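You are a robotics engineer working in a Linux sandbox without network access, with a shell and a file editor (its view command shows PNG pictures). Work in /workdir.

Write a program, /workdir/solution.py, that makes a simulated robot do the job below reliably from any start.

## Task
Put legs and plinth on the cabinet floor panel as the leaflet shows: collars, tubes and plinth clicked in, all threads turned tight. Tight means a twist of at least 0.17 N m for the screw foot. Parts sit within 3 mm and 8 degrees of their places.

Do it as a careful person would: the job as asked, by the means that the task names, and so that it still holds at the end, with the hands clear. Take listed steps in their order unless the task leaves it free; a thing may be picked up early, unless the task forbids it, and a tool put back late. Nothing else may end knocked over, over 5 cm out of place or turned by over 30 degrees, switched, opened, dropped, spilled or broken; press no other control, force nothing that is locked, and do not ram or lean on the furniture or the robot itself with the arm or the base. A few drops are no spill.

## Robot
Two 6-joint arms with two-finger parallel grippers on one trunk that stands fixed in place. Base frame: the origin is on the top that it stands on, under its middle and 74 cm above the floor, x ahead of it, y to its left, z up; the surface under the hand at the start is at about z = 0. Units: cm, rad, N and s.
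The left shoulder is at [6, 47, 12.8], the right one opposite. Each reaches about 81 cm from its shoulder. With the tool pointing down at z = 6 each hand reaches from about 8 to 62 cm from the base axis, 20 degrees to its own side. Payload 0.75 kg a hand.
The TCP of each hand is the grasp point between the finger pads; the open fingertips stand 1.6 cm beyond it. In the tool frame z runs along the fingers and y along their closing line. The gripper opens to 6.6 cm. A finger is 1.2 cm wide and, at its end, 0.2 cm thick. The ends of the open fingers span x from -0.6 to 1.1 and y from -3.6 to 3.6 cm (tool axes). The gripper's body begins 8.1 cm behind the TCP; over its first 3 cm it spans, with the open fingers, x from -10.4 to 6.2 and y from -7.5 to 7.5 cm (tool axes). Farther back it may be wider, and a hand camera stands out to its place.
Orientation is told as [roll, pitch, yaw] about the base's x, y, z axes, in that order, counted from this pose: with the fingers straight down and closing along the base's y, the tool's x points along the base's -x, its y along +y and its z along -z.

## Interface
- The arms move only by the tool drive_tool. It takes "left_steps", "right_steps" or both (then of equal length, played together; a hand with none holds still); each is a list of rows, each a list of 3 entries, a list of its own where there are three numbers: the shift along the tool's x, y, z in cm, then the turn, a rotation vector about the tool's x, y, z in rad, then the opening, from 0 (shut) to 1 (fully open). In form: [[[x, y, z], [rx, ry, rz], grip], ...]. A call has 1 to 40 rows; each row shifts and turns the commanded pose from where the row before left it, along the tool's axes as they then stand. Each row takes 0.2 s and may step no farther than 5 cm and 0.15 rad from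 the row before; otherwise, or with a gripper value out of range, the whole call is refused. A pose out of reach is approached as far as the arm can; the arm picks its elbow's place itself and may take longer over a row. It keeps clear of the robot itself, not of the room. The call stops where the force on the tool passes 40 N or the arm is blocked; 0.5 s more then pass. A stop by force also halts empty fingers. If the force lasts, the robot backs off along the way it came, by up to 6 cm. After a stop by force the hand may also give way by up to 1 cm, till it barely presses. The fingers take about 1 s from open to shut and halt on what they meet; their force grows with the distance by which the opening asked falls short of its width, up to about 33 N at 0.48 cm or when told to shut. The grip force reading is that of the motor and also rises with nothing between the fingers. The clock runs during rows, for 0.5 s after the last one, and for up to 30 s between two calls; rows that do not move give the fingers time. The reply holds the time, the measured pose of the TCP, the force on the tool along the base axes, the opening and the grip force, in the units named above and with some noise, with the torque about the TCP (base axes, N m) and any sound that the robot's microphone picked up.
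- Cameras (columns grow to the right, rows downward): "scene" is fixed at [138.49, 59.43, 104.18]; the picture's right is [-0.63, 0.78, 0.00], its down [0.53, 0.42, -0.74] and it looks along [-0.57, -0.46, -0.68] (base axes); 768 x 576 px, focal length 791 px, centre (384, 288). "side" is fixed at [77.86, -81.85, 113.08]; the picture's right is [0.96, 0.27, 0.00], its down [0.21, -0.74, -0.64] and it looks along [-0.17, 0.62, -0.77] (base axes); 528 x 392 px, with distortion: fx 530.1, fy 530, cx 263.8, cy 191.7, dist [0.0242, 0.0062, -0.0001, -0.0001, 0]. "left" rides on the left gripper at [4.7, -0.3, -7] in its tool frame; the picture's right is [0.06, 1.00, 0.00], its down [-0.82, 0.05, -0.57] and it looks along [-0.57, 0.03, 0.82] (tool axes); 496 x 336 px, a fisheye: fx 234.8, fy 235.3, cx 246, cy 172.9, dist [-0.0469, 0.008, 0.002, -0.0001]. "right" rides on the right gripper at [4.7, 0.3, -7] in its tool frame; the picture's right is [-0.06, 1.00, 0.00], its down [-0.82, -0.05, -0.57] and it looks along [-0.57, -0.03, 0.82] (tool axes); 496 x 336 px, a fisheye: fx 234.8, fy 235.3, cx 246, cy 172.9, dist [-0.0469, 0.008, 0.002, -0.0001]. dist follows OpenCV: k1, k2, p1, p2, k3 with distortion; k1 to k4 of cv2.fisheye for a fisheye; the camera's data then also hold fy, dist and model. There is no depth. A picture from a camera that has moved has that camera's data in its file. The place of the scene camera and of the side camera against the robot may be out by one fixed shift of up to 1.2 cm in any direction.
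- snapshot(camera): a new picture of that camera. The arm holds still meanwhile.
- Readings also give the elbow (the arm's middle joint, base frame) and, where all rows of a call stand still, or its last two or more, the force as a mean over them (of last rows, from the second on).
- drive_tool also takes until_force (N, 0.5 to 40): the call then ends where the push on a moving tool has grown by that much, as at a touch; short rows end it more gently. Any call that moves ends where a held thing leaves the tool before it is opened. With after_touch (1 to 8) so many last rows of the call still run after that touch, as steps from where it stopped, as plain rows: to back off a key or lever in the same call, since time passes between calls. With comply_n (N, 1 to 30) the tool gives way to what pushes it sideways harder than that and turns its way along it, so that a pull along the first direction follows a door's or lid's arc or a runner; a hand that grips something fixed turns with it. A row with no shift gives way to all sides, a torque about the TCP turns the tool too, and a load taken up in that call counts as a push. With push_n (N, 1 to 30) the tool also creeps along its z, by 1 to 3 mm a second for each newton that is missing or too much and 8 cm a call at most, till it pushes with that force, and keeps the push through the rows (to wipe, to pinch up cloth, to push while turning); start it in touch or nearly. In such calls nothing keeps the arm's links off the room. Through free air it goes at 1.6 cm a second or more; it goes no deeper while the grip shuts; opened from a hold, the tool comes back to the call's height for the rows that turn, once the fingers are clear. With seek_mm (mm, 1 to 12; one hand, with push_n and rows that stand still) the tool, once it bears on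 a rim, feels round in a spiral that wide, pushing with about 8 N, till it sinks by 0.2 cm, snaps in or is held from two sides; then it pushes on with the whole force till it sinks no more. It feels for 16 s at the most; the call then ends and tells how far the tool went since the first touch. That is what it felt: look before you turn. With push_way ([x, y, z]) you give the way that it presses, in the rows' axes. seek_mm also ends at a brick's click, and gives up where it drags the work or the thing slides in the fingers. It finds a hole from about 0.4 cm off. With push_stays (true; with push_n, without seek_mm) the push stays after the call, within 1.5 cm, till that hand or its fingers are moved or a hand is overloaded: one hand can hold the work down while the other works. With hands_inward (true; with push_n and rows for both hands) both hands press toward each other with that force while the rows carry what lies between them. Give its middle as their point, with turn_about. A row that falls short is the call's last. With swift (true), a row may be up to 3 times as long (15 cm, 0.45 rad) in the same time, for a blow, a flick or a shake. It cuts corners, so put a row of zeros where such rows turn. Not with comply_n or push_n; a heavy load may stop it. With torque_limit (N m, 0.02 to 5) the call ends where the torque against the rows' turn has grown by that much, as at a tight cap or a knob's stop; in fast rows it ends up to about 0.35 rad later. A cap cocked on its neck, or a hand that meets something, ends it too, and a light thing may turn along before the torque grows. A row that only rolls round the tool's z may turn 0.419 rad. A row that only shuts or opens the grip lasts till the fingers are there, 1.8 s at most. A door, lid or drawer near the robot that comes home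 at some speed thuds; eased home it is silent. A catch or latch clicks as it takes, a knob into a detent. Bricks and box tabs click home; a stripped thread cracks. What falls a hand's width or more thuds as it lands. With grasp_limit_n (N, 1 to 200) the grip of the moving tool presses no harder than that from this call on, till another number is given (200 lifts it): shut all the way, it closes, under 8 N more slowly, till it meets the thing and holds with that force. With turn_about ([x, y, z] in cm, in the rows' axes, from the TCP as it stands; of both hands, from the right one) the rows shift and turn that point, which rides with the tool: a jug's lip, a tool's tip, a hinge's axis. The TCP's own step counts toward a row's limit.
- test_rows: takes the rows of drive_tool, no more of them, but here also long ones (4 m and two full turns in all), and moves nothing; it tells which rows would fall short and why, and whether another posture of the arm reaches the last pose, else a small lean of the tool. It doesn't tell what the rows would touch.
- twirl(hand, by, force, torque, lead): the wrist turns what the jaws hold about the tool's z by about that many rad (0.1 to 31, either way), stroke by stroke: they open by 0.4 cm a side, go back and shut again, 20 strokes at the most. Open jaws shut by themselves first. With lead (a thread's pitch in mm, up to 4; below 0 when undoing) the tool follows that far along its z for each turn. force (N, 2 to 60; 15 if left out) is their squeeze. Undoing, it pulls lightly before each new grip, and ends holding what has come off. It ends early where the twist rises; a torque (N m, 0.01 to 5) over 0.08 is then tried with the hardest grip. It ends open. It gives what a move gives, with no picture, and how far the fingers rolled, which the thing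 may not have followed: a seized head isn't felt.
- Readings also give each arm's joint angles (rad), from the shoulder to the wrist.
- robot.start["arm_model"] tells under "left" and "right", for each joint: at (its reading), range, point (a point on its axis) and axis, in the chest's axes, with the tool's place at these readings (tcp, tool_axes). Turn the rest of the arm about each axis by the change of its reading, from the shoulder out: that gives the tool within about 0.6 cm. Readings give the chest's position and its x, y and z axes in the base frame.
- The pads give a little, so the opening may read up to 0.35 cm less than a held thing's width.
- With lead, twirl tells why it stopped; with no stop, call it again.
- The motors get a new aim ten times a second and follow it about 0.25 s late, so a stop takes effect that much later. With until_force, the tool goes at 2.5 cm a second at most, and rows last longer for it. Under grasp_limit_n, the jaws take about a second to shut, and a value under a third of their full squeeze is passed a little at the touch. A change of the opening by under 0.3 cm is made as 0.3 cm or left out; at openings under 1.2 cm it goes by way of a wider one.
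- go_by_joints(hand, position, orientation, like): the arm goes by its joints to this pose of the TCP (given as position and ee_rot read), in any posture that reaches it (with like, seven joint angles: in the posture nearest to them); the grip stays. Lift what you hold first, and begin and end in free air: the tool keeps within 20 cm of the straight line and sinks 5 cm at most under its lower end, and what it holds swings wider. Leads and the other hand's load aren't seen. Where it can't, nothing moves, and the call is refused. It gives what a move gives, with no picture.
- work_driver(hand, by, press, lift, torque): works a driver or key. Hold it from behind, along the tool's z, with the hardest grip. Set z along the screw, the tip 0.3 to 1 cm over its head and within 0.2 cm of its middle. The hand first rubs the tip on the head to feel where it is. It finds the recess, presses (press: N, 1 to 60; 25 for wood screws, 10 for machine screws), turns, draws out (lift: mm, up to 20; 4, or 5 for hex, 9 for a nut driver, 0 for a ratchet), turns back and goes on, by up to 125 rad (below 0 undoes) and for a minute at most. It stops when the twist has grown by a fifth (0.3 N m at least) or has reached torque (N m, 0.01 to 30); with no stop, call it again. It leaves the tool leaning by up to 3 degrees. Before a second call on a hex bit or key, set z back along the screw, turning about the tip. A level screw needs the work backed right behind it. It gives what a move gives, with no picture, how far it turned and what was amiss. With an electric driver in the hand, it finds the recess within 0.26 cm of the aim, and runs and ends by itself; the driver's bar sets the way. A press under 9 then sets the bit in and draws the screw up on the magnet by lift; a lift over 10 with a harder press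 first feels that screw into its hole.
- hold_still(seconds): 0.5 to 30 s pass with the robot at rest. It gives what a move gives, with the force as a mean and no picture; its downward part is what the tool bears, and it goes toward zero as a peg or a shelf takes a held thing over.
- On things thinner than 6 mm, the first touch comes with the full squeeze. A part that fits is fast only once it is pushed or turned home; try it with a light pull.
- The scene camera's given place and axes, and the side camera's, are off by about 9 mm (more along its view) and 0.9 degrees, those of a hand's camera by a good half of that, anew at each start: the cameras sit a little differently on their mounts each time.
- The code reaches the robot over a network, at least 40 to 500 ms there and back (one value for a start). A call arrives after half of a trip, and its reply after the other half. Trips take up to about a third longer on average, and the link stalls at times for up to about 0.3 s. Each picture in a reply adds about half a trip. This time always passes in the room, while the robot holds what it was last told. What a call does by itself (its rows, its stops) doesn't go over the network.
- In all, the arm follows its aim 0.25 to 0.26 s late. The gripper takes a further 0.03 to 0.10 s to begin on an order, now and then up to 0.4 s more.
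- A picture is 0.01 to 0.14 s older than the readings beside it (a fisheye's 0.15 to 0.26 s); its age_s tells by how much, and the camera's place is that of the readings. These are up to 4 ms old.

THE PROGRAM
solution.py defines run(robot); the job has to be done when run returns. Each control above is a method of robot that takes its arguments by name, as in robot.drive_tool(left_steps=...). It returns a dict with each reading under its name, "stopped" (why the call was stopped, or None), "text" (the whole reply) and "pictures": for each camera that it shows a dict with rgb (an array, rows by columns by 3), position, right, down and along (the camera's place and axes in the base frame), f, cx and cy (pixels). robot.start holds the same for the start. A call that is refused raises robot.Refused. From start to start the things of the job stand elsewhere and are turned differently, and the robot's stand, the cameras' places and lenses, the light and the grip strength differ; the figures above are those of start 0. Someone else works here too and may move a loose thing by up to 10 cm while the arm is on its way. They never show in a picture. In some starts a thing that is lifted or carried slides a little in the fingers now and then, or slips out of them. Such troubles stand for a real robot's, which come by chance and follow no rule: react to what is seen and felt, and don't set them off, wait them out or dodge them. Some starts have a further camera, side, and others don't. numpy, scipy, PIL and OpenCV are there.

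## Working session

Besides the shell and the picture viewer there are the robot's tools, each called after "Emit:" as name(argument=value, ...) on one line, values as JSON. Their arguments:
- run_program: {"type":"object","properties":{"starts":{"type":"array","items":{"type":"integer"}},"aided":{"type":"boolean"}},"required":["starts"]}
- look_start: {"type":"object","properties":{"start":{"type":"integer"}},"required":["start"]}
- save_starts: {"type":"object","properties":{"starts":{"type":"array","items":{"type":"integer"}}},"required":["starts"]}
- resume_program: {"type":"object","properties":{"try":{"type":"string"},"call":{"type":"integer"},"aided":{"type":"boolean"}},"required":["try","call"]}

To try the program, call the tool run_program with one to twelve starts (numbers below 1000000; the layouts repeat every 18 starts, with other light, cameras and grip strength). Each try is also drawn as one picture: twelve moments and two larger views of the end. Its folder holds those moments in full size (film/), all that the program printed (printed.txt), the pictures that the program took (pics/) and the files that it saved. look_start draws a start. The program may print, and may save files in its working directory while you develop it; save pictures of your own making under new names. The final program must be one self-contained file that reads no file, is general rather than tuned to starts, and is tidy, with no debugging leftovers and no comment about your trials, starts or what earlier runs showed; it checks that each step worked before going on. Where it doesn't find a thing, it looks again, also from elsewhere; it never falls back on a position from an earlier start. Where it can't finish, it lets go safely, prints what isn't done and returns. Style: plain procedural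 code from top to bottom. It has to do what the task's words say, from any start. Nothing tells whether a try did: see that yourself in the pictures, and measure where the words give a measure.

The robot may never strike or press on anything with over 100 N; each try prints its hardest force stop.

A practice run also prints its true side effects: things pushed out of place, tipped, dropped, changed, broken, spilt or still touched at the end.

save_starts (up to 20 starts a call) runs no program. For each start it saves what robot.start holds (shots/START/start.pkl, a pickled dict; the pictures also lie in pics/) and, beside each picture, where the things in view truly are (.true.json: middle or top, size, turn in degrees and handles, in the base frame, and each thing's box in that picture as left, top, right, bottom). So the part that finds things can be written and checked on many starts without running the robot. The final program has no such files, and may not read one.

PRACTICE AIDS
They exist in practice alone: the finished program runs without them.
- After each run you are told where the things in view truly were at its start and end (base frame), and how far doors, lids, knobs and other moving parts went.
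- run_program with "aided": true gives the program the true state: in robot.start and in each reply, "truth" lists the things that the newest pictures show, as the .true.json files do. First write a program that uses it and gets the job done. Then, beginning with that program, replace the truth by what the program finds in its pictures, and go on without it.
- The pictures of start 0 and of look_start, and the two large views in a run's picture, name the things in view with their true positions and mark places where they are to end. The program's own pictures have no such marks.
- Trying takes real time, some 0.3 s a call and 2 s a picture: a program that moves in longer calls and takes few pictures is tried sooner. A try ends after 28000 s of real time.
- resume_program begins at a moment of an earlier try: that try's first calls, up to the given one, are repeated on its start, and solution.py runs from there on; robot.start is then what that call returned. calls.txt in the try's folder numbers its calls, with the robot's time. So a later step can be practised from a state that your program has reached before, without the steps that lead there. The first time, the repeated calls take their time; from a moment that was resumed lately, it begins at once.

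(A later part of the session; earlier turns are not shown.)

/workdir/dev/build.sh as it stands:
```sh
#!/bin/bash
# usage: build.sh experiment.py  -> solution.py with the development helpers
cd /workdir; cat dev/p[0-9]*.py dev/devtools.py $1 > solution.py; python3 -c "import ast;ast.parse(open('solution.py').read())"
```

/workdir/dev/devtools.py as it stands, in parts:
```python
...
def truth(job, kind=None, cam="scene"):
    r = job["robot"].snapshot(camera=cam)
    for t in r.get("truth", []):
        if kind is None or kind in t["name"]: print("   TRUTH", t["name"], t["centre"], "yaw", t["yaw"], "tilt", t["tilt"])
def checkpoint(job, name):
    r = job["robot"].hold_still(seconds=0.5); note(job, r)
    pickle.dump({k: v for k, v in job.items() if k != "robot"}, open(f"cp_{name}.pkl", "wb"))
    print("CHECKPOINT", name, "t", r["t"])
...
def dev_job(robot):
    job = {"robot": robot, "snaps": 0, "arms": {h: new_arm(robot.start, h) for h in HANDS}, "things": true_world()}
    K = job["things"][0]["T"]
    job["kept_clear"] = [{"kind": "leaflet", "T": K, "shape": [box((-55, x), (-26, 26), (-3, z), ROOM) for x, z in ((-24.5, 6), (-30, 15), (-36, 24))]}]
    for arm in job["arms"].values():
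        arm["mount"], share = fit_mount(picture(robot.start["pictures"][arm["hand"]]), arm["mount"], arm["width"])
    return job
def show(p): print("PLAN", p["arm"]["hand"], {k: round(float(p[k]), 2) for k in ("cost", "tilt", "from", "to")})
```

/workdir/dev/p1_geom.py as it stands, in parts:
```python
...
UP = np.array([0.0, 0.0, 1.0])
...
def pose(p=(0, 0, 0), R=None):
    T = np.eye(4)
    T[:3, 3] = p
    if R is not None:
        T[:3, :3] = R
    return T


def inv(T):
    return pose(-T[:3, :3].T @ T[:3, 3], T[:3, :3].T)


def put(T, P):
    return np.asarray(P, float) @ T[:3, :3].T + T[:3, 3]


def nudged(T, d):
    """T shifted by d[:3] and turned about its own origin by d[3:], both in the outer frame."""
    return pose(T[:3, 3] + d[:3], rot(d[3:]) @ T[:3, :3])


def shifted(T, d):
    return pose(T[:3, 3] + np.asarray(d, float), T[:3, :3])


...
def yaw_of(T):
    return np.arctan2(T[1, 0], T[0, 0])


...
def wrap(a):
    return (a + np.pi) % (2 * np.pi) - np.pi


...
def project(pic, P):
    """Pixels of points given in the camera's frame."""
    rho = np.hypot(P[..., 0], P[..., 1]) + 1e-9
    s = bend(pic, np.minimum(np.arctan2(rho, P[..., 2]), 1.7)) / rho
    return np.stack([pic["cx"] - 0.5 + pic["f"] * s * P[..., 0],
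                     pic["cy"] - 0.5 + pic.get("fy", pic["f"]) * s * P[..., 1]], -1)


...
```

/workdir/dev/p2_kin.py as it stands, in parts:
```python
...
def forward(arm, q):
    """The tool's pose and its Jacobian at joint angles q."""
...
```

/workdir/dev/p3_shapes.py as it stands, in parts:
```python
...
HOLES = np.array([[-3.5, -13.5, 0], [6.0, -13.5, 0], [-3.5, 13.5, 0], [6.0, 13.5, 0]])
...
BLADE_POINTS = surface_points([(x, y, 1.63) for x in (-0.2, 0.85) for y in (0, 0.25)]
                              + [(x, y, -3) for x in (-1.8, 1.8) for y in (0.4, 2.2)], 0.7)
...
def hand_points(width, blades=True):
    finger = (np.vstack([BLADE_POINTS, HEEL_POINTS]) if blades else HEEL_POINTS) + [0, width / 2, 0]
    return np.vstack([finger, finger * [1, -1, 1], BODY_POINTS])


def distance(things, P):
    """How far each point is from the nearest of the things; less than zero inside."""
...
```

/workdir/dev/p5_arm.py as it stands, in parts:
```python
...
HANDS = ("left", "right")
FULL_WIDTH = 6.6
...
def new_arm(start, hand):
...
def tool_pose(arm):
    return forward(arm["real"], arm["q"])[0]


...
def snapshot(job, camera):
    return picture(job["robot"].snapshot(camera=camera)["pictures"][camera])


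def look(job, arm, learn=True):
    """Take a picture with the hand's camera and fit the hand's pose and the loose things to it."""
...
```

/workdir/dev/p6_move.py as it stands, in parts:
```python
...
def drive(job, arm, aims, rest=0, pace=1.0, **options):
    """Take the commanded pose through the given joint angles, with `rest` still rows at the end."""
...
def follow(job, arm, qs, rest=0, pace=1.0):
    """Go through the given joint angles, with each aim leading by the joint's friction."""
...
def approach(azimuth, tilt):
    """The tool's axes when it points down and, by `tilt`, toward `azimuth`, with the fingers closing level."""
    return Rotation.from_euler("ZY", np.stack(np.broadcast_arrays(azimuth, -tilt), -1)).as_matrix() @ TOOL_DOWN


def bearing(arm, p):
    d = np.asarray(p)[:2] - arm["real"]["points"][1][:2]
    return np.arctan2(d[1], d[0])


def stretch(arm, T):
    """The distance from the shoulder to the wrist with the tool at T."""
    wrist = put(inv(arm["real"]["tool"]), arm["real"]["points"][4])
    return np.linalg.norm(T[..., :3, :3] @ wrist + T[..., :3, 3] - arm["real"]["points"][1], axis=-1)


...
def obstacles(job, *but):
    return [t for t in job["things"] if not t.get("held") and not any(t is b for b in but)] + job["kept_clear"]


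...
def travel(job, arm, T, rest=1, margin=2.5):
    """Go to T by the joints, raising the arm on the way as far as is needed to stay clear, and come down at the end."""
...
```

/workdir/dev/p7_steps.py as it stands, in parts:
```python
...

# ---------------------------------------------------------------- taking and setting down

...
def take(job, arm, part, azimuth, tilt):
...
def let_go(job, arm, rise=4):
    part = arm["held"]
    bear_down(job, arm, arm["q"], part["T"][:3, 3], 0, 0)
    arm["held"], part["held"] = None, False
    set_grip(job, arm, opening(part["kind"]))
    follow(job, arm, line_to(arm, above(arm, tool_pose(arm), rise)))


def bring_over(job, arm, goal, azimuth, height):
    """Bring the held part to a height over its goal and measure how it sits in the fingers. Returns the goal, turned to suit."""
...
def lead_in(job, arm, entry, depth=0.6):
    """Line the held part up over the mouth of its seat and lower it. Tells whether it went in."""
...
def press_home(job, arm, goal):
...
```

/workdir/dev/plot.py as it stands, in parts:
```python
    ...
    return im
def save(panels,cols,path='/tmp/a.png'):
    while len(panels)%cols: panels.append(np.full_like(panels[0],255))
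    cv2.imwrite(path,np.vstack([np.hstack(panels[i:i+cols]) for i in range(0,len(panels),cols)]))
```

```bash
cd /workdir; python3 - <<'EOF'
s=open('dev/p7_steps.py').read()
i=s.index('# ---------------------------------------------------------------- taking and setting down')
open('dev/p8_steps.py','w').write('\n'+s[i:])
import os; os.remove('dev/p7_steps.py')
EOF
cat > dev/p7_plan.py <<'EOF'

# ---------------------------------------------------------------- choosing how to hold a part

PAD = pose([0.3, 0, 0.8])
GRIP_HEIGHT = {"collar": 2.6, "tube": 6.4, "foot": 3.6, "clip": 1.15}
GRIP_WIDTH = {"collar": 4.26, "tube": 3.33, "foot": 5.1, "clip": 4.48}
# Over the panel's face: where a part's underside meets its seat, and where it ends.
MOUTH = {"collar": 0.0, "tube": 2.36, "clip": 8.54, "foot": 8.54}
HOME = {"collar": -1.0, "tube": 0.4, "clip": 2.36, "foot": 5.64}
TILTS = np.arange(0, 1.11, 0.1)
AZIMUTHS = np.radians(np.arange(0, 360, 7.5))
FULL_STRETCH = 59.6


def opening(kind):
    return min(FULL_WIDTH, GRIP_WIDTH[kind] + 1.8)


def grasp_poses(kind, p, azimuths, tilts):
    azimuths, tilts = np.broadcast_arrays(azimuths, tilts)
    T = np.tile(pose(p + GRIP_HEIGHT[kind] * UP), (azimuths.size, 1, 1))
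    T[:, :3, :3] = approach(azimuths.ravel(), tilts.ravel())
    return (T @ inv(PAD)).reshape(azimuths.shape + (4, 4))


def hand_clearance(things, T, width):
    """For tool poses: how far the fingers' blades stay from what stands about, and the rest of the hand from everything."""
    near = [t for t in things if distance([t], T[:, :3, 3]).min() < 16]
    blades = np.vstack([BLADE_POINTS + [0, width / 2, 0], BLADE_POINTS * [1, -1, 1] - [0, width / 2, 0]])
    standing = [t for t in near if t["kind"] not in ("panel", "board") and distance([t], T[:1, :3, 3])[0] < 8]
    return np.minimum(*(distance(some, P @ T[:, :3, :3].transpose(0, 2, 1) + T[:, None, :3, 3]).min(1)
                        for some, P in ((standing, blades), (near, hand_points(width, False)))))


def grasp_costs(job, arm, part, where, rise=3.0, without=None):
    """How awkward it is to hold a part at a pose, by azimuth from its own x axis and by tilt; the hand must also rise."""
    p = where[:3, 3]
    azimuths = yaw_of(where) + AZIMUTHS[:, None]
    T = grasp_poses(part["kind"], p, azimuths, TILTS)
    spare = FULL_STRETCH - np.maximum(stretch(arm, T), stretch(arm, T + pose(rise * UP) - np.eye(4)))
    swing = wrap(azimuths - bearing(arm, p))
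    ok = (spare > 0) & (np.abs(swing) < 1.25)
    cost = np.full(spare.shape, np.inf)
    if ok.any():
        things = [t for t in obstacles(job, part, without) if np.linalg.norm(t["T"][:2, 3] - p[:2]) > 1 or t["kind"] in ("panel", "board")]
        clear = hand_clearance(things, T[ok], opening(part["kind"]))
        if part["kind"] == "clip":
            lug = {"kind": "lug", "T": where, "shape": part["shape"][1:]}
            clear = np.minimum(clear, 2 * hand_clearance([lug], T[ok], GRIP_WIDTH["clip"]) + 0.6)
        cost[ok] = np.where(clear > 0.3, np.maximum(2.0 - clear, 0) ** 2 + 0.25 * np.maximum(3.0 - spare[ok], 0) ** 2, np.inf)
    return cost + 0.5 * swing ** 2 + 0.6 * (TILTS - 0.25) ** 2


def cheapest_carry(arm, part, source, here, goal, there):
    """The best way to take a part from one pose to another, given the costs of holding it at each."""
    if part["kind"] == "clip":
        i, k = np.unravel_index((here + there).argmin(), here.shape)
        j = i
    else:
        k = (here.min(0) + there.min(0)).argmin()
        i, j = here[:, k].argmin(), there[:, k].argmin()
    return {"arm": arm, "part": part, "cost": here[i, k] + there[j, k], "tilt": TILTS[k], "goal": goal,
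            "from": yaw_of(source) + AZIMUTHS[i], "to": yaw_of(goal) + AZIMUTHS[j]}


def free_spots(job, part, points):
    """Those of the points, in the panel's frame, where a part can stand level and apart."""
    P = put(job["panel"]["T"], points)
    others = [t for t in obstacles(job, part) if t["kind"] not in ("panel", "board")]
    free = np.min([distance(others, P + h * UP) for h in (0.5, 3.5)], 0) > 4.5
    free &= np.linalg.norm(points[:, None] - HOLES, axis=2).min(1) > 5
    return [pose(p, job["panel"]["T"][:3, :3]) for p in P[free]]


def plan_relay(job, sources, goal, at_goal):
    """The best way to the goal with a stop on the panel, where the part changes hands or is gripped anew."""
    part = sources[0][1]
    best = [{"cost": np.inf}]
    grid = np.array([(x, y, 0) for x in np.arange(-7.5, 6, 2.0) for y in np.arange(-9, 6.1, 2.0)])
    for spot in free_spots(job, part, grid):
        at_spot = {hand: grasp_costs(job, arm, part, spot) for hand, arm in job["arms"].items()}
        for steps in range(-6, 7) if part["kind"] == "clip" else [0]:
            turned = nudged(spot, np.r_[0, 0, 0, 0, 0, steps * AZIMUTHS[1]])
            costs = {hand: np.roll(c, -steps, 0) for hand, c in at_spot.items()}
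            first = min((cheapest_carry(arm, p, p["T"], here, turned, costs[arm["hand"]]) for arm, p, here in sources), key=cost_of)
            second = min((cheapest_carry(arm, first["part"], turned, costs[hand], goal, at_goal[hand])
                          for hand, arm in job["arms"].items()), key=cost_of)
            if first["cost"] + second["cost"] < sum(map(cost_of, best)):
                best = [first, second]
    return best


def cost_of(carry):
    return carry["cost"]


def plan_fetch(job, parts, goal, rise):
    """The carries, one or two, that bring one of the parts to the goal."""
    at_goal = {hand: grasp_costs(job, arm, parts[0], goal, rise) for hand, arm in job["arms"].items()}
    sources = [(arm, part, grasp_costs(job, arm, part, part["T"])) for arm in job["arms"].values() for part in parts]
    direct = [min((cheapest_carry(arm, part, part["T"], here, goal, at_goal[arm["hand"]]) for arm, part, here in sources), key=cost_of)]
    if direct[0]["cost"] < 2.0 or min(here.min() for _, _, here in sources) > 3.0:
        return direct
    return min(direct, plan_relay(job, sources, goal, at_goal), key=lambda carries: sum(map(cost_of, carries)) + len(carries))
EOF
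cat > dev/t1.py <<'EOF'
import sys,glob,time
exec(''.join(open(f).read() for f in sorted(glob.glob('/workdir/dev/p[0-9]*.py'))+['/workdir/dev/devtools.py']))
class Rb: pass
rb=Rb(); rb.start=pickle.load(open('/workdir/shots/12/start.pkl','rb'))
job=dev_job(rb); W=job['things']; K=W[0]['T']; job['panel']=W[0]
for kind,order in (('collar',(3,2,1,0)),('tube',(3,1,2,0)),('clip',(0,2)),('foot',(1,0,3,2))):
    for hi in order:
        if kind=='collar' and hi==0: W[7]['T']=pose([43.3,-29.5,.9])
        t=time.time()
        goal=K@pose(HOLES[hi]+HOME[kind]*UP)
        cs=plan_fetch(job,[w for w in W if w['kind']==kind and not w.get('set')],goal,MOUTH[kind]-HOME[kind]+1)
        print(kind,hi,f'{time.time()-t:.1f}s')
        for p in cs: print('    ',p['arm']['hand'],p['part']['T'][:2,3],'->',p['goal'][:2,3],f"yaw {yaw_of(p['goal']):.2f} cost {p['cost']:.1f} tilt {p['tilt']:.1f} az {wrap(p['from']):.1f} {wrap(p['to']):.1f}"); p['part']['T']=p['goal']
        p['part']['set']=True
EOF
python3 dev/t1.py
```

```text
collar 3 3.5s
     right [ 43.3 -29.5] -> [55.7  0.5] yaw 0.00 cost 0.3 tilt 0.7 az 0.4 0.8
     left [55.7  0.5] -> [65.2 19. ] yaw 0.00 cost 0.2 tilt 0.7 az -0.8 -0.4
collar 2 3.7s
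     right [ 58.9 -29.5] -> [51.7 -3.5] yaw 0.00 cost 4.0 tilt 0.3 az 0.7 0.7
     left [51.7 -3.5] -> [55.7 19. ] yaw 0.00 cost 2.2 tilt 0.8 az -1.6 -0.3
collar 1 3.8s
     right [ 51.1 -20.5] -> [51.7 -3.5] yaw 0.00 cost 4.6 tilt 0.3 az -0.7 0.7
     right [51.7 -3.5] -> [65.2 -8. ] yaw 0.00 cost 0.9 tilt 0.8 az 1.7 0.7
collar 0 0.1s
     right [ 66.7 -20.5] -> [55.7 -8. ] yaw 0.00 cost 0.7 tilt 0.7 az -0.3 0.7
tube 3 3.7s
     right [ 66.7 -29.5] -> [51.7  0.5] yaw 0.00 cost 0.2 tilt 0.6 az 0.3 0.8
     left [51.7  0.5] -> [65.2 19. ] yaw 0.00 cost 0.1 tilt 0.6 az -0.8 -0.4
tube 1 0.4s
     right [ 43.3 -29.5] -> [65.2 -8. ] yaw 0.00 cost 0.5 tilt 0.9 az 0.4 0.5
tube 2 3.8s
     right [ 51.1 -29.5] -> [51.7  0.5] yaw 0.00 cost 0.2 tilt 0.6 az 0.4 0.8
     left [51.7  0.5] -> [55.7 19. ] yaw 0.00 cost 0.1 tilt 0.6 az -0.8 -0.5
tube 0 0.2s
     right [ 43.3 -20.5] -> [55.7 -8. ] yaw 0.00 cost 0.1 tilt 0.5 az 0.7 0.7
clip 0 5.5s
     left [64.5 31.7] -> [55.7  4.5] yaw 0.13 cost 0.4 tilt 0.6 az -0.5 -0.4
     right [55.7  4.5] -> [55.7 -8. ] yaw 0.00 cost 2.4 tilt 0.8 az 0.5 0.4
clip 2 0.3s
     left [64.5 40.7] -> [55.7 19. ] yaw 0.00 cost 0.0 tilt 0.3 az -0.3 -0.3
foot 1 5.6s
     left [43.8 40.7] -> [55.7  4.5] yaw 0.00 cost 0.1 tilt 0.6 az -0.1 -0.7
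     right [55.7  4.5] -> [65.2 -8. ] yaw 0.00 cost 1.0 tilt 0.9 az 0.5 0.7
foot 0 0.6s
     left [52.5 40.7] -> [55.7 -8. ] yaw 0.00 cost 1.3 tilt 1.1 az -0.9 -0.8
foot 3 0.4s
     left [52.5 31.7] -> [65.2 19. ] yaw 0.00 cost 0.5 tilt 0.6 az -0.7 -0.4
foot 2 0.3s
     left [43.8 31.7] -> [55.7 19. ] yaw 0.00 cost 0.2 tilt 0.3 az -0.8 -0.5
```

```bash
cd /workdir; cat >> dev/devtools.py <<'EOF'
def warm_up(job):
    job["panel"] = job["things"][0]
    for hand, s in (("left", 1), ("right", -1)):
        arm = job["arms"][hand]
        for p, t in (([54, 5.5 + 12 * s, 20], .4), ([44, 5.5 + 28 * s, 22], 0)):
            travel(job, arm, pose(p, approach(bearing(arm, p), t)), 2); look(job, arm)
def park(job, arm):
    s = 1 if arm["hand"] == "left" else -1
    p = [42, 5.5 + 32 * s, 24]
    travel(job, arm, pose(p, approach(bearing(arm, p), 0)), 0)
def seat(job, hole, z): return job["panel"]["T"] @ pose(HOLES[hole] + z * UP)
EOF
cat > dev/e4.py <<'EOF'
def run(robot):
    job = dev_job(robot); W = job["things"]
    L, R = job["arms"]["left"], job["arms"]["right"]
    warm_up(job)
    travel(job, L, pose([47, 8, 27], approach(-1.57, 0.9)))
    for k, az in enumerate((0, 1.57, 0.8)):
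        travel(job, R, pose([47, -9, 20], approach(az, 0)), 2)
        pic = snapshot(job, "left")
        pickle.dump((pic, tool_pose(L) @ L["mount"], tool_pose(R), R["width"]), open(f"hand{k}.pkl", "wb"))
    park(job, L)
    for kind, part in (("collar", W[5]), ("tube", W[9])):
        c = plan_fetch(job, [part], seat(job, 0, HOME[kind]), 3)[0]; show(c)
        take(job, R, part, c["from"], c["tilt"])
        goal = bring_over(job, R, c["goal"], c["to"], MOUTH[kind] - HOME[kind] + 4)
        truth(job, kind); print(part["T"][:3, 3])
        checkpoint(job, kind)
        if lead_in(job, R, shifted(goal, (MOUTH[kind] - HOME[kind]) * UP)):
            print("snapped", press_home(job, R, goal))
        if kind == "collar":
            a0 = R["aim"].copy()
            for j, d in ((1, 0), (1, .02), (1, -.02), (2, .02), (2, -.02), (4, .04), (4, -.04), (0, .03), (3, .06), (5, .1)):
                r = drive(job, R, [a0 + d * np.eye(6)[j]], 4)
                print("ID", j, d, np.round((R["aim"] - R["q"]) * 1e3), r["right_mean force"], r["right_moment"])
            print(R["q"], tool_pose(R)[:3, 3])
        let_go(job, R)
        part["T"] = goal
    park(job, R)
    c = plan_fetch(job, [W[12]], seat(job, 0, HOME["foot"]), 4)[0]; show(c)
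    take(job, L, W[12], c["from"], c["tilt"])
    goal = bring_over(job, L, c["goal"], c["to"], MOUTH["foot"] - HOME["foot"] + 4)
    truth(job, "foot"); print(W[12]["T"][:3, 3])
    checkpoint(job, "foot")
    print(lead_in(job, L, shifted(goal, (MOUTH["foot"] - HOME["foot"]) * UP)))
    truth(job)
EOF
dev/build.sh dev/e4.py
```

```text
(no output)
```

Emit:
run_program(starts=[12], aided=true)

```text
start 12: the program ran to its end; ended at 157 s after 87 calls; force stops 0; side effects: leg foot2 is still touched; leg foot2 does not stay where it was left; picture: runs/010_start12/film.png
truly, at the start (base frame, cm): plinth clip middle [63.5, 31.7, 1.7], turned 90.0 degrees; plinth clip middle [63.5, 40.7, 1.7], turned 90.0 degrees; leg collar middle [66.7, -20.5, 2.6], turned 90.0 degrees; leg tube middle [66.7, -29.5, 5.0], turned 90.0 degrees; screw foot middle [52.5, 31.7, 3.0], turned 90.0 degrees; leg collar middle [58.9, -29.5, 2.6], turned 90.0 degrees; leg tube middle [58.9, -20.5, 5.0], turned 90.0 degrees; screw foot middle [43.8, 31.7, 3.0], turned 90.0 degrees; leg collar middle [51.1, -20.5, 2.6], turned 90.0 degrees; leg tube middle [51.1, -29.5, 5.0], turned 90.0 degrees; screw foot middle [52.5, 40.7, 3.0], turned 90.0 degrees; leg collar middle [43.3, -29.5, 2.6], turned 90.0 degrees; leg tube middle [43.3, -20.5, 5.0], turned 90.0 degrees; screw foot middle [43.8, 40.7, 3.0], turned 90.0 degrees; plinth middle [42.9, 5.5, 5.5], turned 90.0 degrees; leg leaflet middle [22.9, 2.3, 13.3], turned 89.0 degrees
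truly, at the end (base frame, cm): plinth clip middle [63.5, 31.7, 1.7], turned 90.0 degrees; plinth clip middle [63.5, 40.7, 1.7], turned 90.0 degrees; leg collar middle [66.7, -20.5, 2.6], turned 90.0 degrees; leg tube middle [66.7, -29.5, 5.0], turned 90.0 degrees; screw foot middle [52.5, 31.7, 3.0], turned 90.0 degrees; leg collar middle [58.9, -29.5, 2.6], turned 90.0 degrees; leg tube middle [58.9, -20.5, 5.0], turned 90.0 degrees; screw foot middle [43.8, 31.7, 3.0], turned 90.0 degrees; leg collar middle [51.1, -20.5, 2.6], turned 90.0 degrees; leg tube middle [51.1, -29.5, 5.0], turned 90.0 degrees; screw foot middle [55.8, 4.5, 5.7], turned 61.0 degrees; leg collar middle [55.9, -7.9, 3.4], turned 94.0 degrees; leg tube middle [55.9, -7.9, 7.2], turned 89.0 degrees; screw foot middle [43.8, 40.7, 3.0], turned 90.0 degrees; plinth middle [42.8, 5.5, 5.5], turned 90.0 degrees; cabinet floor panel middle [59.4, 5.6, 1.8], turned 90.0 degrees
.07] [ 0.2 -0.1 -0. ]
   TRUTH leg tube [66.7, -29.5, 5.0] yaw 90.0 tilt 0
   TRUTH leg tube [58.9, -20.5, 5.0] yaw 90.0 tilt 0
   TRUTH leg tube [51.1, -29.5, 5.0] yaw 90.0 tilt 0
   TRUTH leg tube [55.7, -8.0, 12.2] yaw 90.0 tilt 1
[55.45 -8.14  8.2 ]
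CHECKPOINT tube t 111.4
    trim [ 0.07  0.   -0.  ] [ 0.5 -0.3 -0. ]
    trim [ 0.08 -0.1   0.  ] [ 0.3 -0.2 -0.1]
    trim [-0.02  0.03 -0.  ] [ 0.3 -0.1  0.4]
  led in [-0.09 -0.09 -1.32 -0.02  0.01 -0.01]
  press 4 [ 0.14  0.11  0.16  0.   -0.01  0.  ] [6.78, 4.93, 18.66]
  drive t 122.0 [55.65 -8.02 10.22] F [12.6, 9.6, 24.9] w 3.24 None ['heard: snap']
  press 8 [ 0.09  0.06  0.01  0.   -0.01  0.01] [10.51, 8.62, 24.29]
snapped True
PLAN left {'cost': 0.22, 'tilt': 0.5, 'from': 6.15, 'to': 5.63}
  look #13 t=136.0 seen [388. 259.] change [ 0.15 -0.13 -0.03] [0.  0.1 0. ]
    trim [-0.09 -0.06  0.12] [ 0.1 -0.2  0. ]
  look #14 t=138.9 seen [209. 122.] change [ 0.07 -0.02 -0.04] [ 0.  0. -0.]
  took foot 5.02 33.0
  look #15 t=146.9 seen [291. 241.] change [-0.2  -0.06 -0.03] [-0.  -0.1  0.1]
  held #16 t=146.9 seen [65. 47.] change [ 0.13 -0.    0.06] [-2.  -1.1  0. ]
   TRUTH screw foot [52.5, 31.7, 3.0] yaw 90.0 tilt 0
   TRUTH screw foot [43.8, 31.7, 3.0] yaw 90.0 tilt 0
   TRUTH screw foot [55.8, 4.6, 10.8] yaw 60.0 tilt 2
   TRUTH screw foot [43.8, 40.7, 3.0] yaw 90.0 tilt 0
[55.51  4.52  8.83]
CHECKPOINT foot t 149.4
    trim [ 0.17 -0.02 -0.  ] [-0.4 -0.3 -0.1]
    trim [ 0.06  0.02 -0.  ] [-0.4 -0.  -0. ]
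    trim [ 0.01 -0.09  0.  ] [-0.6 -0.1 -0.5]
    trim [0.04 0.02 0.  ] [-0.2 -0.3 -0.8]
  led in [-0.24 -0.01 -1.88  0.02  0.03  0.02]
True
   TRUTH plinth clip [63.5, 31.7, 1.7] yaw 90.0 tilt 0
   TRUTH plinth clip [63.5, 40.7, 1.7] yaw 90.0 tilt 0
   TRUTH leg collar [66.7, -20.5, 2.6] yaw 90.0 tilt 0
   TRUTH leg tube [66.7, -29.5, 5.0] yaw 90.0 tilt 0
   TRUTH screw foot [52.5, 31.7, 3.0] yaw 90.0 tilt 0
   TRUTH leg collar [58.9, -29.5, 2.6] yaw 90.0 tilt 0
   TRUTH leg tube [58.9, -20.5, 5.0] yaw 90.0 tilt 0
   TRUTH screw foot [43.8, 31.7, 3.0] yaw 90.0 tilt 0
   TRUTH leg collar [51.1, -20.5, 2.6] yaw 90.0 tilt 0
   TRUTH leg tube [51.1, -29.5, 5.0] yaw 90.0 tilt 0
   TRUTH screw foot [55.8, 4.5, 5.7] yaw 61.0 tilt 2
   TRUTH leg collar [55.9, -7.9, 3.4] yaw 94.0 tilt 0
   TRUTH leg tube [55.9, -7.9, 7.2] yaw 89.0 tilt 0
   TRUTH screw foot [43.8, 40.7, 3.0] yaw 90.0 tilt 0
   TRUTH plinth [42.8, 5.5, 5.5] yaw 90.0 tilt 0
   TRUTH cabinet floor panel [59.4, 5.6, 1.8] yaw 90.0 tilt 0
```

```bash
cd /workdir; grep -v "TRUTH" runs/010_start12/printed.txt | head -62 | cut -c1-200; cat > dev/t2.py <<'EOF'
import sys,glob,time
exec(''.join(open(f).read() for f in sorted(glob.glob('/workdir/dev/p[0-9]*.py'))+['/workdir/dev/devtools.py']))
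out=[]
for k in range(3):
    pic,C,T,w=pickle.load(open(f'/workdir/runs/010_start12/hand{k}.pkl','rb'))
    s=3
    im=cv2.resize((255*(pic['rgb'][...,::-1]/255.)**.55).astype('u1'),None,fx=s,fy=s,interpolation=cv2.INTER_CUBIC).copy()
    uv=project(pic,put(inv(C)@T,hand_points(w)))
    for p in uv: cv2.circle(im,tuple(((p+.5)*s).astype(int)),1,(0,255,0),-1)
    out.append(im[0:750,400:1100])
cv2.imwrite('/tmp/a.png',np.hstack(out[:2]))
EOF
python3 dev/t2.py
```

```text
  look #1 t=4.6 seen [419. 366.] change [ 0.21  0.65 -0.02] [ 1.2  1.1 -1.7]
  look #2 t=8.6 seen [490. 434.] change [ 0.08 -0.06  0.09] [0.1 0.3 0.1]
  look #3 t=14.5 seen [378. 361.] change [-0.45 -0.19 -0.38] [-0.9  1.6 -4.3]
  look #4 t=18.9 seen [470. 439.] change [0.6  0.31 0.45] [-0.  -0.1  0.1]
PLAN right {'cost': 0.08, 'tilt': 0.5, 'from': 0.52, 'to': 0.65}
  look #5 t=45.0 seen [480. 390.] change [-0.19 -0.03 -0.32] [0.2 0.  0.4]
    trim [-0.12  0.11  0.17] [ 0.1 -0.2  0.2]
    trim [ 0.18 -0.06  0.25] [-0.1 -1.  -0.4]
    trim [-0.13  0.02  0.06] [ 0.4 -0.4 -0.3]
  look #6 t=50.7 seen [387. 279.] change [-0.02 -0.06  0.04] [-0. -0. -0.]
  took collar 4.18 32.9
  look #7 t=59.7 seen [230. 182.] change [0.25 0.17 0.25] [ 0.  -0.2  0. ]
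  held #8 t=59.7 seen [66. 64.] change [ 0.1   0.05 -0.02] [ 0.4 -0.5  0. ]
[55.91 -7.7   5.97]
CHECKPOINT collar t 62.2
    trim [ 0.16 -0.25 -0.  ] [ 0.6 -0.4 -0.1]
    trim [ 0.03  0.01 -0.  ] [ 0.5 -0.3  0.6]
  led in [-0.07 -0.03 -1.   -0.01  0.01 -0.01]
  drive t 70.1 [55.64 -7.98  5.11] F [-7.2, -4.6, 11.8] w 4.18 None ['heard: snap']
  press 4 [-0.05  0.02 -0.11  0.   -0.    0.  ] [-8.11, -6.05, 11.47]
snapped True
ID 1 0 [-1. 20. -3. -1. 10.  6.] [-6.7, -5.26, 12.69] [-0.03, -0.12, -0.08]
ID 1 0.02 [-3. 36.  5.  8.  1. -7.] [-20.51, -17.14, 17.08] [0.27, -0.1, 0.12]
ID 1 -0.02 [-2. -4.  6.  4. -0. -2.] [8.89, 7.49, 12.48] [-0.38, 0.41, -0.03]
ID 2 0.02 [-2. 21. 14.  4. 15. -3.] [7.67, 6.21, 15.87] [0.07, -0.09, -0.08]
ID 2 -0.02 [ -1.  17. -17.   3.   4.  -0.] [-21.38, -16.73, 9.0] [0.03, -0.31, 0.0]
ID 4 0.04 [-0. 15. 10. -2. 26.  3.] [-0.96, 0.08, 7.67] [0.33, -0.74, -0.06]
ID 4 -0.04 [  0.  13.   3.  -1. -19.   5.] [-4.54, -3.45, 18.53] [-0.6, 0.66, 0.06]
ID 0 0.03 [28. 12.  6.  5. 19.  3.] [12.13, 0.77, 12.28] [0.18, 0.06, 0.01]
ID 3 0.06 [ 9. 12.  4. 22. 20. 21.] [0.1, -2.95, 8.45] [-0.31, -0.93, 0.05]
ID 5 0.1 [-1. 11.  7.  5. 12. 19.] [-10.27, -8.13, 7.69] [0.09, -0.68, 0.15]
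[0.67 0.74 1.1  0.01 0.78 0.02] [55.85 -7.9   4.96]
PLAN right {'cost': 0.08, 'tilt': 0.5, 'from': 0.65, 'to': 0.65}
  look #9 t=95.3 seen [498. 380.] change [-0.04 -0.09 -0.08] [-0.1  0.3 -0. ]
    trim [-0.02  0.07  0.2 ] [-0.  -0.1  0.2]
    trim [0.09 0.15 0.3 ] [ 0.3 -0.5 -0.1]
    trim [-0.04  0.01  0.1 ] [ 0.1 -0.3  0.1]
  look #10 t=100.8 seen [332. 248.] change [-0.04 -0.07 -0.03] [ 0.  0. -0.]
  took tube 3.24 33.2
  look #11 t=108.9 seen [343. 285.] change [0.01 0.04 0.15] [ 0.1 -0.1  0.1]
  held #12 t=108.9 seen [67. 54.] change [-0.07  0.05  0.07] [ 0.2 -0.1 -0. ]
[55.45 -8.14  8.2 ]
CHECKPOINT tube t 111.4
    trim [ 0.07  0.   -0.  ] [ 0.5 -0.3 -0. ]
    trim [ 0.08 -0.1   0.  ] [ 0.3 -0.2 -0.1]
    trim [-0.02  0.03 -0.  ] [ 0.3 -0.1  0.4]
  led in [-0.09 -0.09 -1.32 -0.02  0.01 -0.01]
  press 4 [ 0.14  0.11  0.16  0.   -0.01  0.  ] [6.78, 4.93, 18.66]
  drive t 122.0 [55.65 -8.02 10.22] F [12.6, 9.6, 24.9] w 3.24 None ['heard: snap']
  press 8 [ 0.09  0.06  0.01  0.   -0.01  0.01] [10.51, 8.62, 24.29]
snapped True
PLAN left {'cost': 0.22, 'tilt': 0.5, 'from': 6.15, 'to': 5.63}
  look #13 t=136.0 seen [388. 259.] change [ 0.15 -0.13 -0.03] [0.  0.1 0. ]
    trim [-0.09 -0.06  0.12] [ 0.1 -0.2  0. ]
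  look #14 t=138.9 seen [209. 122.] change [ 0.07 -0.02 -0.04] [ 0.  0. -0.]
  took foot 5.02 33.0
  look #15 t=146.9 seen [291. 241.] change [-0.2  -0.06 -0.03] [-0.  -0.1  0.1]
  held #16 t=146.9 seen [65. 47.] change [ 0.13 -0.    0.06] [-2.  -1.1  0. ]
[55.51  4.52  8.83]
CHECKPOINT foot t 149.4
    trim [ 0.17 -0.02 -0.  ] [-0.4 -0.3 -0.1]
    trim [ 0.06  0.02 -0.  ] [-0.4 -0.  -0. ]
```

View /tmp/a.png

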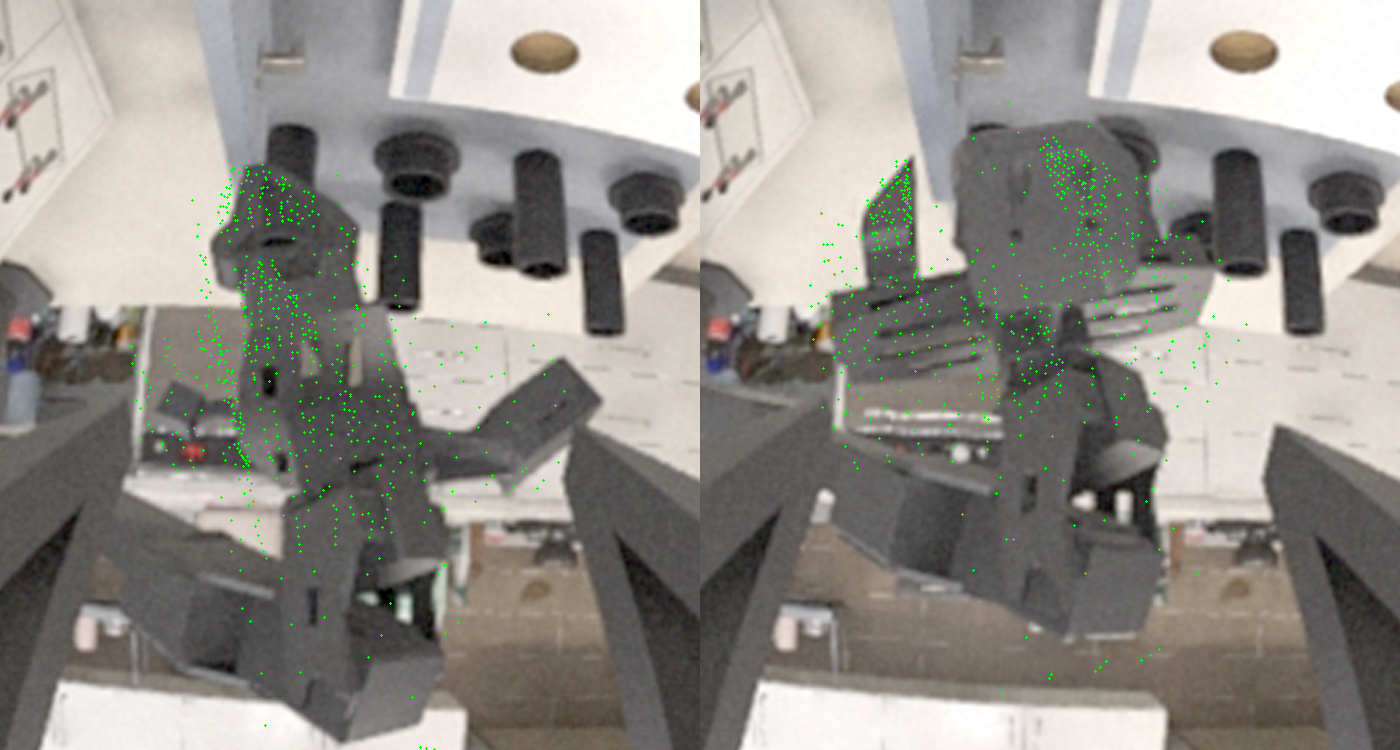

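```bash
cd /workdir; cat > dev/t3.py <<'EOF'
import sys,glob,time
exec(''.join(open(f).read() for f in sorted(glob.glob('/workdir/dev/p[0-9]*.py'))+['/workdir/dev/devtools.py']))
st=pickle.load(open('/workdir/shots/12/start.pkl','rb')); A={h:new_arm(st,h) for h in HANDS}
for run in sys.argv[1:]:
  for l in pickle.load(open(f'/workdir/runs/{run}/follow.pkl','rb')):
    arm=A[l['hand']]; T=forward(arm['model'],l['q'])[0]; w=T[:3,3]-16*T[:3,2]-arm['model']['points'][1]
    print(l['hand'][0],int(l['held']),f"r {np.hypot(w[0],w[1]):.0f} q2 {l['q'][2]:.2f}",'way',l['way'].astype(int),'aim-q',' '.join(f'{x:4.0f}' for x in (l['aim']-l['q'])*1e3),'| want-q',' '.join(f'{x:4.0f}' for x in (l['qs'][-1]-l['q'])*1e3), '| err',(forward(arm['model'],l['qs'][-1])[0]-T)[:3,3])
EOF
python3 dev/t3.py 010_start12
```

```text
l 0 r 50 q2 1.08 way [-1  1  1  0 -1 -1] aim-q   -1   -3  -11    5    3    1 | want-q    2   -7  -11    5    9    4 | err [-0.13 -0.19  0.73]
l 0 r 40 q2 1.44 way [-1  1  1  0  1  1] aim-q   -0    5  -16    1    5    2 | want-q    3    2  -16    1    5   -1 | err [ 0.18 -0.2   0.39]
r 0 r 57 q2 0.25 way [-1  1 -1 -1 -1 -1] aim-q   -3  -13   -6    2   -5   -2 | want-q    0  -17    0    5    1    1 | err [-0.14  0.02  1.03]
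r 0 r 46 q2 1.13 way [-1  1  1  1  1 -1] aim-q   -4   -2    0    1    1   -3 | want-q   -1   -5    0   -2    1   -0 | err [-0.03 -0.1   0.22]
l 0 r 49 q2 1.17 way [ 1  1 -1  1 -1 -1] aim-q    1    2  -23    7    1   -1 | want-q   -2   -1  -17    4    7    2 | err [ 0.09 -0.01  0.74]
r 0 r 56 q2 0.35 way [ 1  1 -1  1  1  1] aim-q    8   71 -108    1   45   13 | want-q    5   67 -102   -2   45   10 | err [ 0.06  0.31 -0.86]
r 0 r 57 q2 0.25 way [ 1  1 -1 -1  1 -1] aim-q    3  -16   -6   -2   84    1 | want-q    0  -20    0    1   84    4 | err [-1.11 -1.02  1.64]
r 0 r 57 q2 0.32 way [-1  1 -1  1  1  1] aim-q   -2   63  -71   -6   99   16 | want-q    1   59  -65   -9   99   13 | err [-0.8  -0.93 -0.94]
l 0 r 37 q2 1.50 way [-1  1  1 -1  1  1] aim-q    0    4    1   -2   -1    8 | want-q    3    2    1    1   -1    5 | err [-0.01 -0.16 -0.12]
r 0 r 33 q2 2.14 way [-1  1  1  1 -1 -1] aim-q    1   -4    0   -6    2    8 | want-q    4   -6    0   -9    8   11 | err [-0.16  0.02  0.13]
r 0 r 33 q2 2.21 way [-1  1  1  1 -1 -1] aim-q    1   -5    3    2   -6   -2 | want-q    4   -7    3   -1    0    1 | err [-0.13  0.11  0.17]
r 1 r 33 q2 2.16 way [-1 -1 -1 -1  1  1] aim-q   -2  -37  -16   -1    5    2 | want-q    1  -20  -10    2    5   -1 | err [0.29 0.21 1.13]
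r 1 r 56 q2 0.99 way [ 1  1 -1 -1  1  1] aim-q   -1  -15    2    2   -8   -4 | want-q   -4  -19    8    5   -8   -7 | err [ 0.14 -0.14  0.99]
r 1 r 56 q2 1.06 way [ 1  1  1 -1 -1  1] aim-q   -4  -14   11    4  -11   -4 | want-q   -7  -18   11    7   -5   -7 | err [ 0.14 -0.3   0.75]
r 1 r 56 q2 1.09 way [-1 -1  1  1 -1 -1] aim-q   -4  -43   11    3  -18   -2 | want-q   -1   -5   11    0  -12    1 | err [-0.02 -0.06 -0.03]
r 0 r 56 q2 1.04 way [ 0 -1 -1  0  1  0] aim-q    1  -57  -14    5    6   -3 | want-q    1  -18   -8    5    6   -3 | err [0.04 0.19 1.41]
r 0 r 37 q2 1.90 way [-1  1  1  1 -1 -1] aim-q   -4   -0   -8    3    5   -7 | want-q   -1   -2   -8   -0   11   -4 | err [ 0.05 -0.02  0.29]
r 0 r 37 q2 2.00 way [-1  1  1  1 -1 -1] aim-q   -1   -1   -2    1   -2   -3 | want-q    2   -3   -2   -2    4    0 | err [-0.03  0.07  0.19]
r 1 r 38 q2 1.93 way [-1 -1 -1 -1  1  1] aim-q   -2  -41  -20   -7   11    9 | want-q    1  -22  -14   -4   11    6 | err [0.2  0.14 1.38]
r 1 r 55 q2 0.88 way [ 1  1 -1 -1  1  1] aim-q    2   -0  -27    1    8    0 | want-q   -1   -4  -21    4    8   -3 | err [0.14 0.12 1.  ]
r 1 r 55 q2 0.97 way [ 1  1  1 -1 -1  1] aim-q    1   -4   -7    1    1    1 | want-q   -2   -8   -7    4    7   -2 | err [ 0.04 -0.06  0.68]
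r 1 r 55 q2 1.02 way [ 1 -1  1  1 -1 -1] aim-q    1  -38    6    9   -8   -2 | want-q   -2   -0    6    6   -2    1 | err [-0.04 -0.08 -0.2 ]
r 0 r 55 q2 0.96 way [ 0 -1 -1  0  1  0] aim-q   -0  -49  -29    0   15   -1 | want-q   -0  -11  -23    0   15   -1 | err [0.14 0.1  1.51]
r 0 r 41 q2 1.33 way [-1  1  1  1  1 -1] aim-q   -3   -1   -2    2    6    1 | want-q    0   -4   -2   -1    6    4 | err [-0.1  -0.07  0.21]
l 0 r 39 q2 1.89 way [-1  1  1 -1 -1  1] aim-q   -2   -3    4   -5   -7    1 | want-q    1   -5    4   -2   -1   -2 | err [-0.11 -0.02  0.1 ]
l 0 r 39 q2 1.98 way [-1  1  1 -1 -1  1] aim-q   -0   -4    5  -10   -9   11 | want-q    3   -6    5   -7   -3    8 | err [-0.09 -0.06  0.12]
l 1 r 39 q2 1.94 way [-1 -1 -1 -1  1  1] aim-q   -1  -42  -16    4    5   -4 | want-q    2  -21  -10    7    5   -7 | err [ 0.31 -0.2   1.29]
l 1 r 58 q2 0.72 way [ 1  1 -1 -1  1  1] aim-q    0   -4  -11    4   -4   -4 | want-q   -3   -8   -5    7   -4   -7 | err [ 0.13 -0.06  0.76]
l 1 r 58 q2 0.75 way [ 1  1  1 -1 -1  1] aim-q    0    3  -21    1    9   -4 | want-q   -3   -1  -21    4   15   -7 | err [ 0.16 -0.01  0.79]
```

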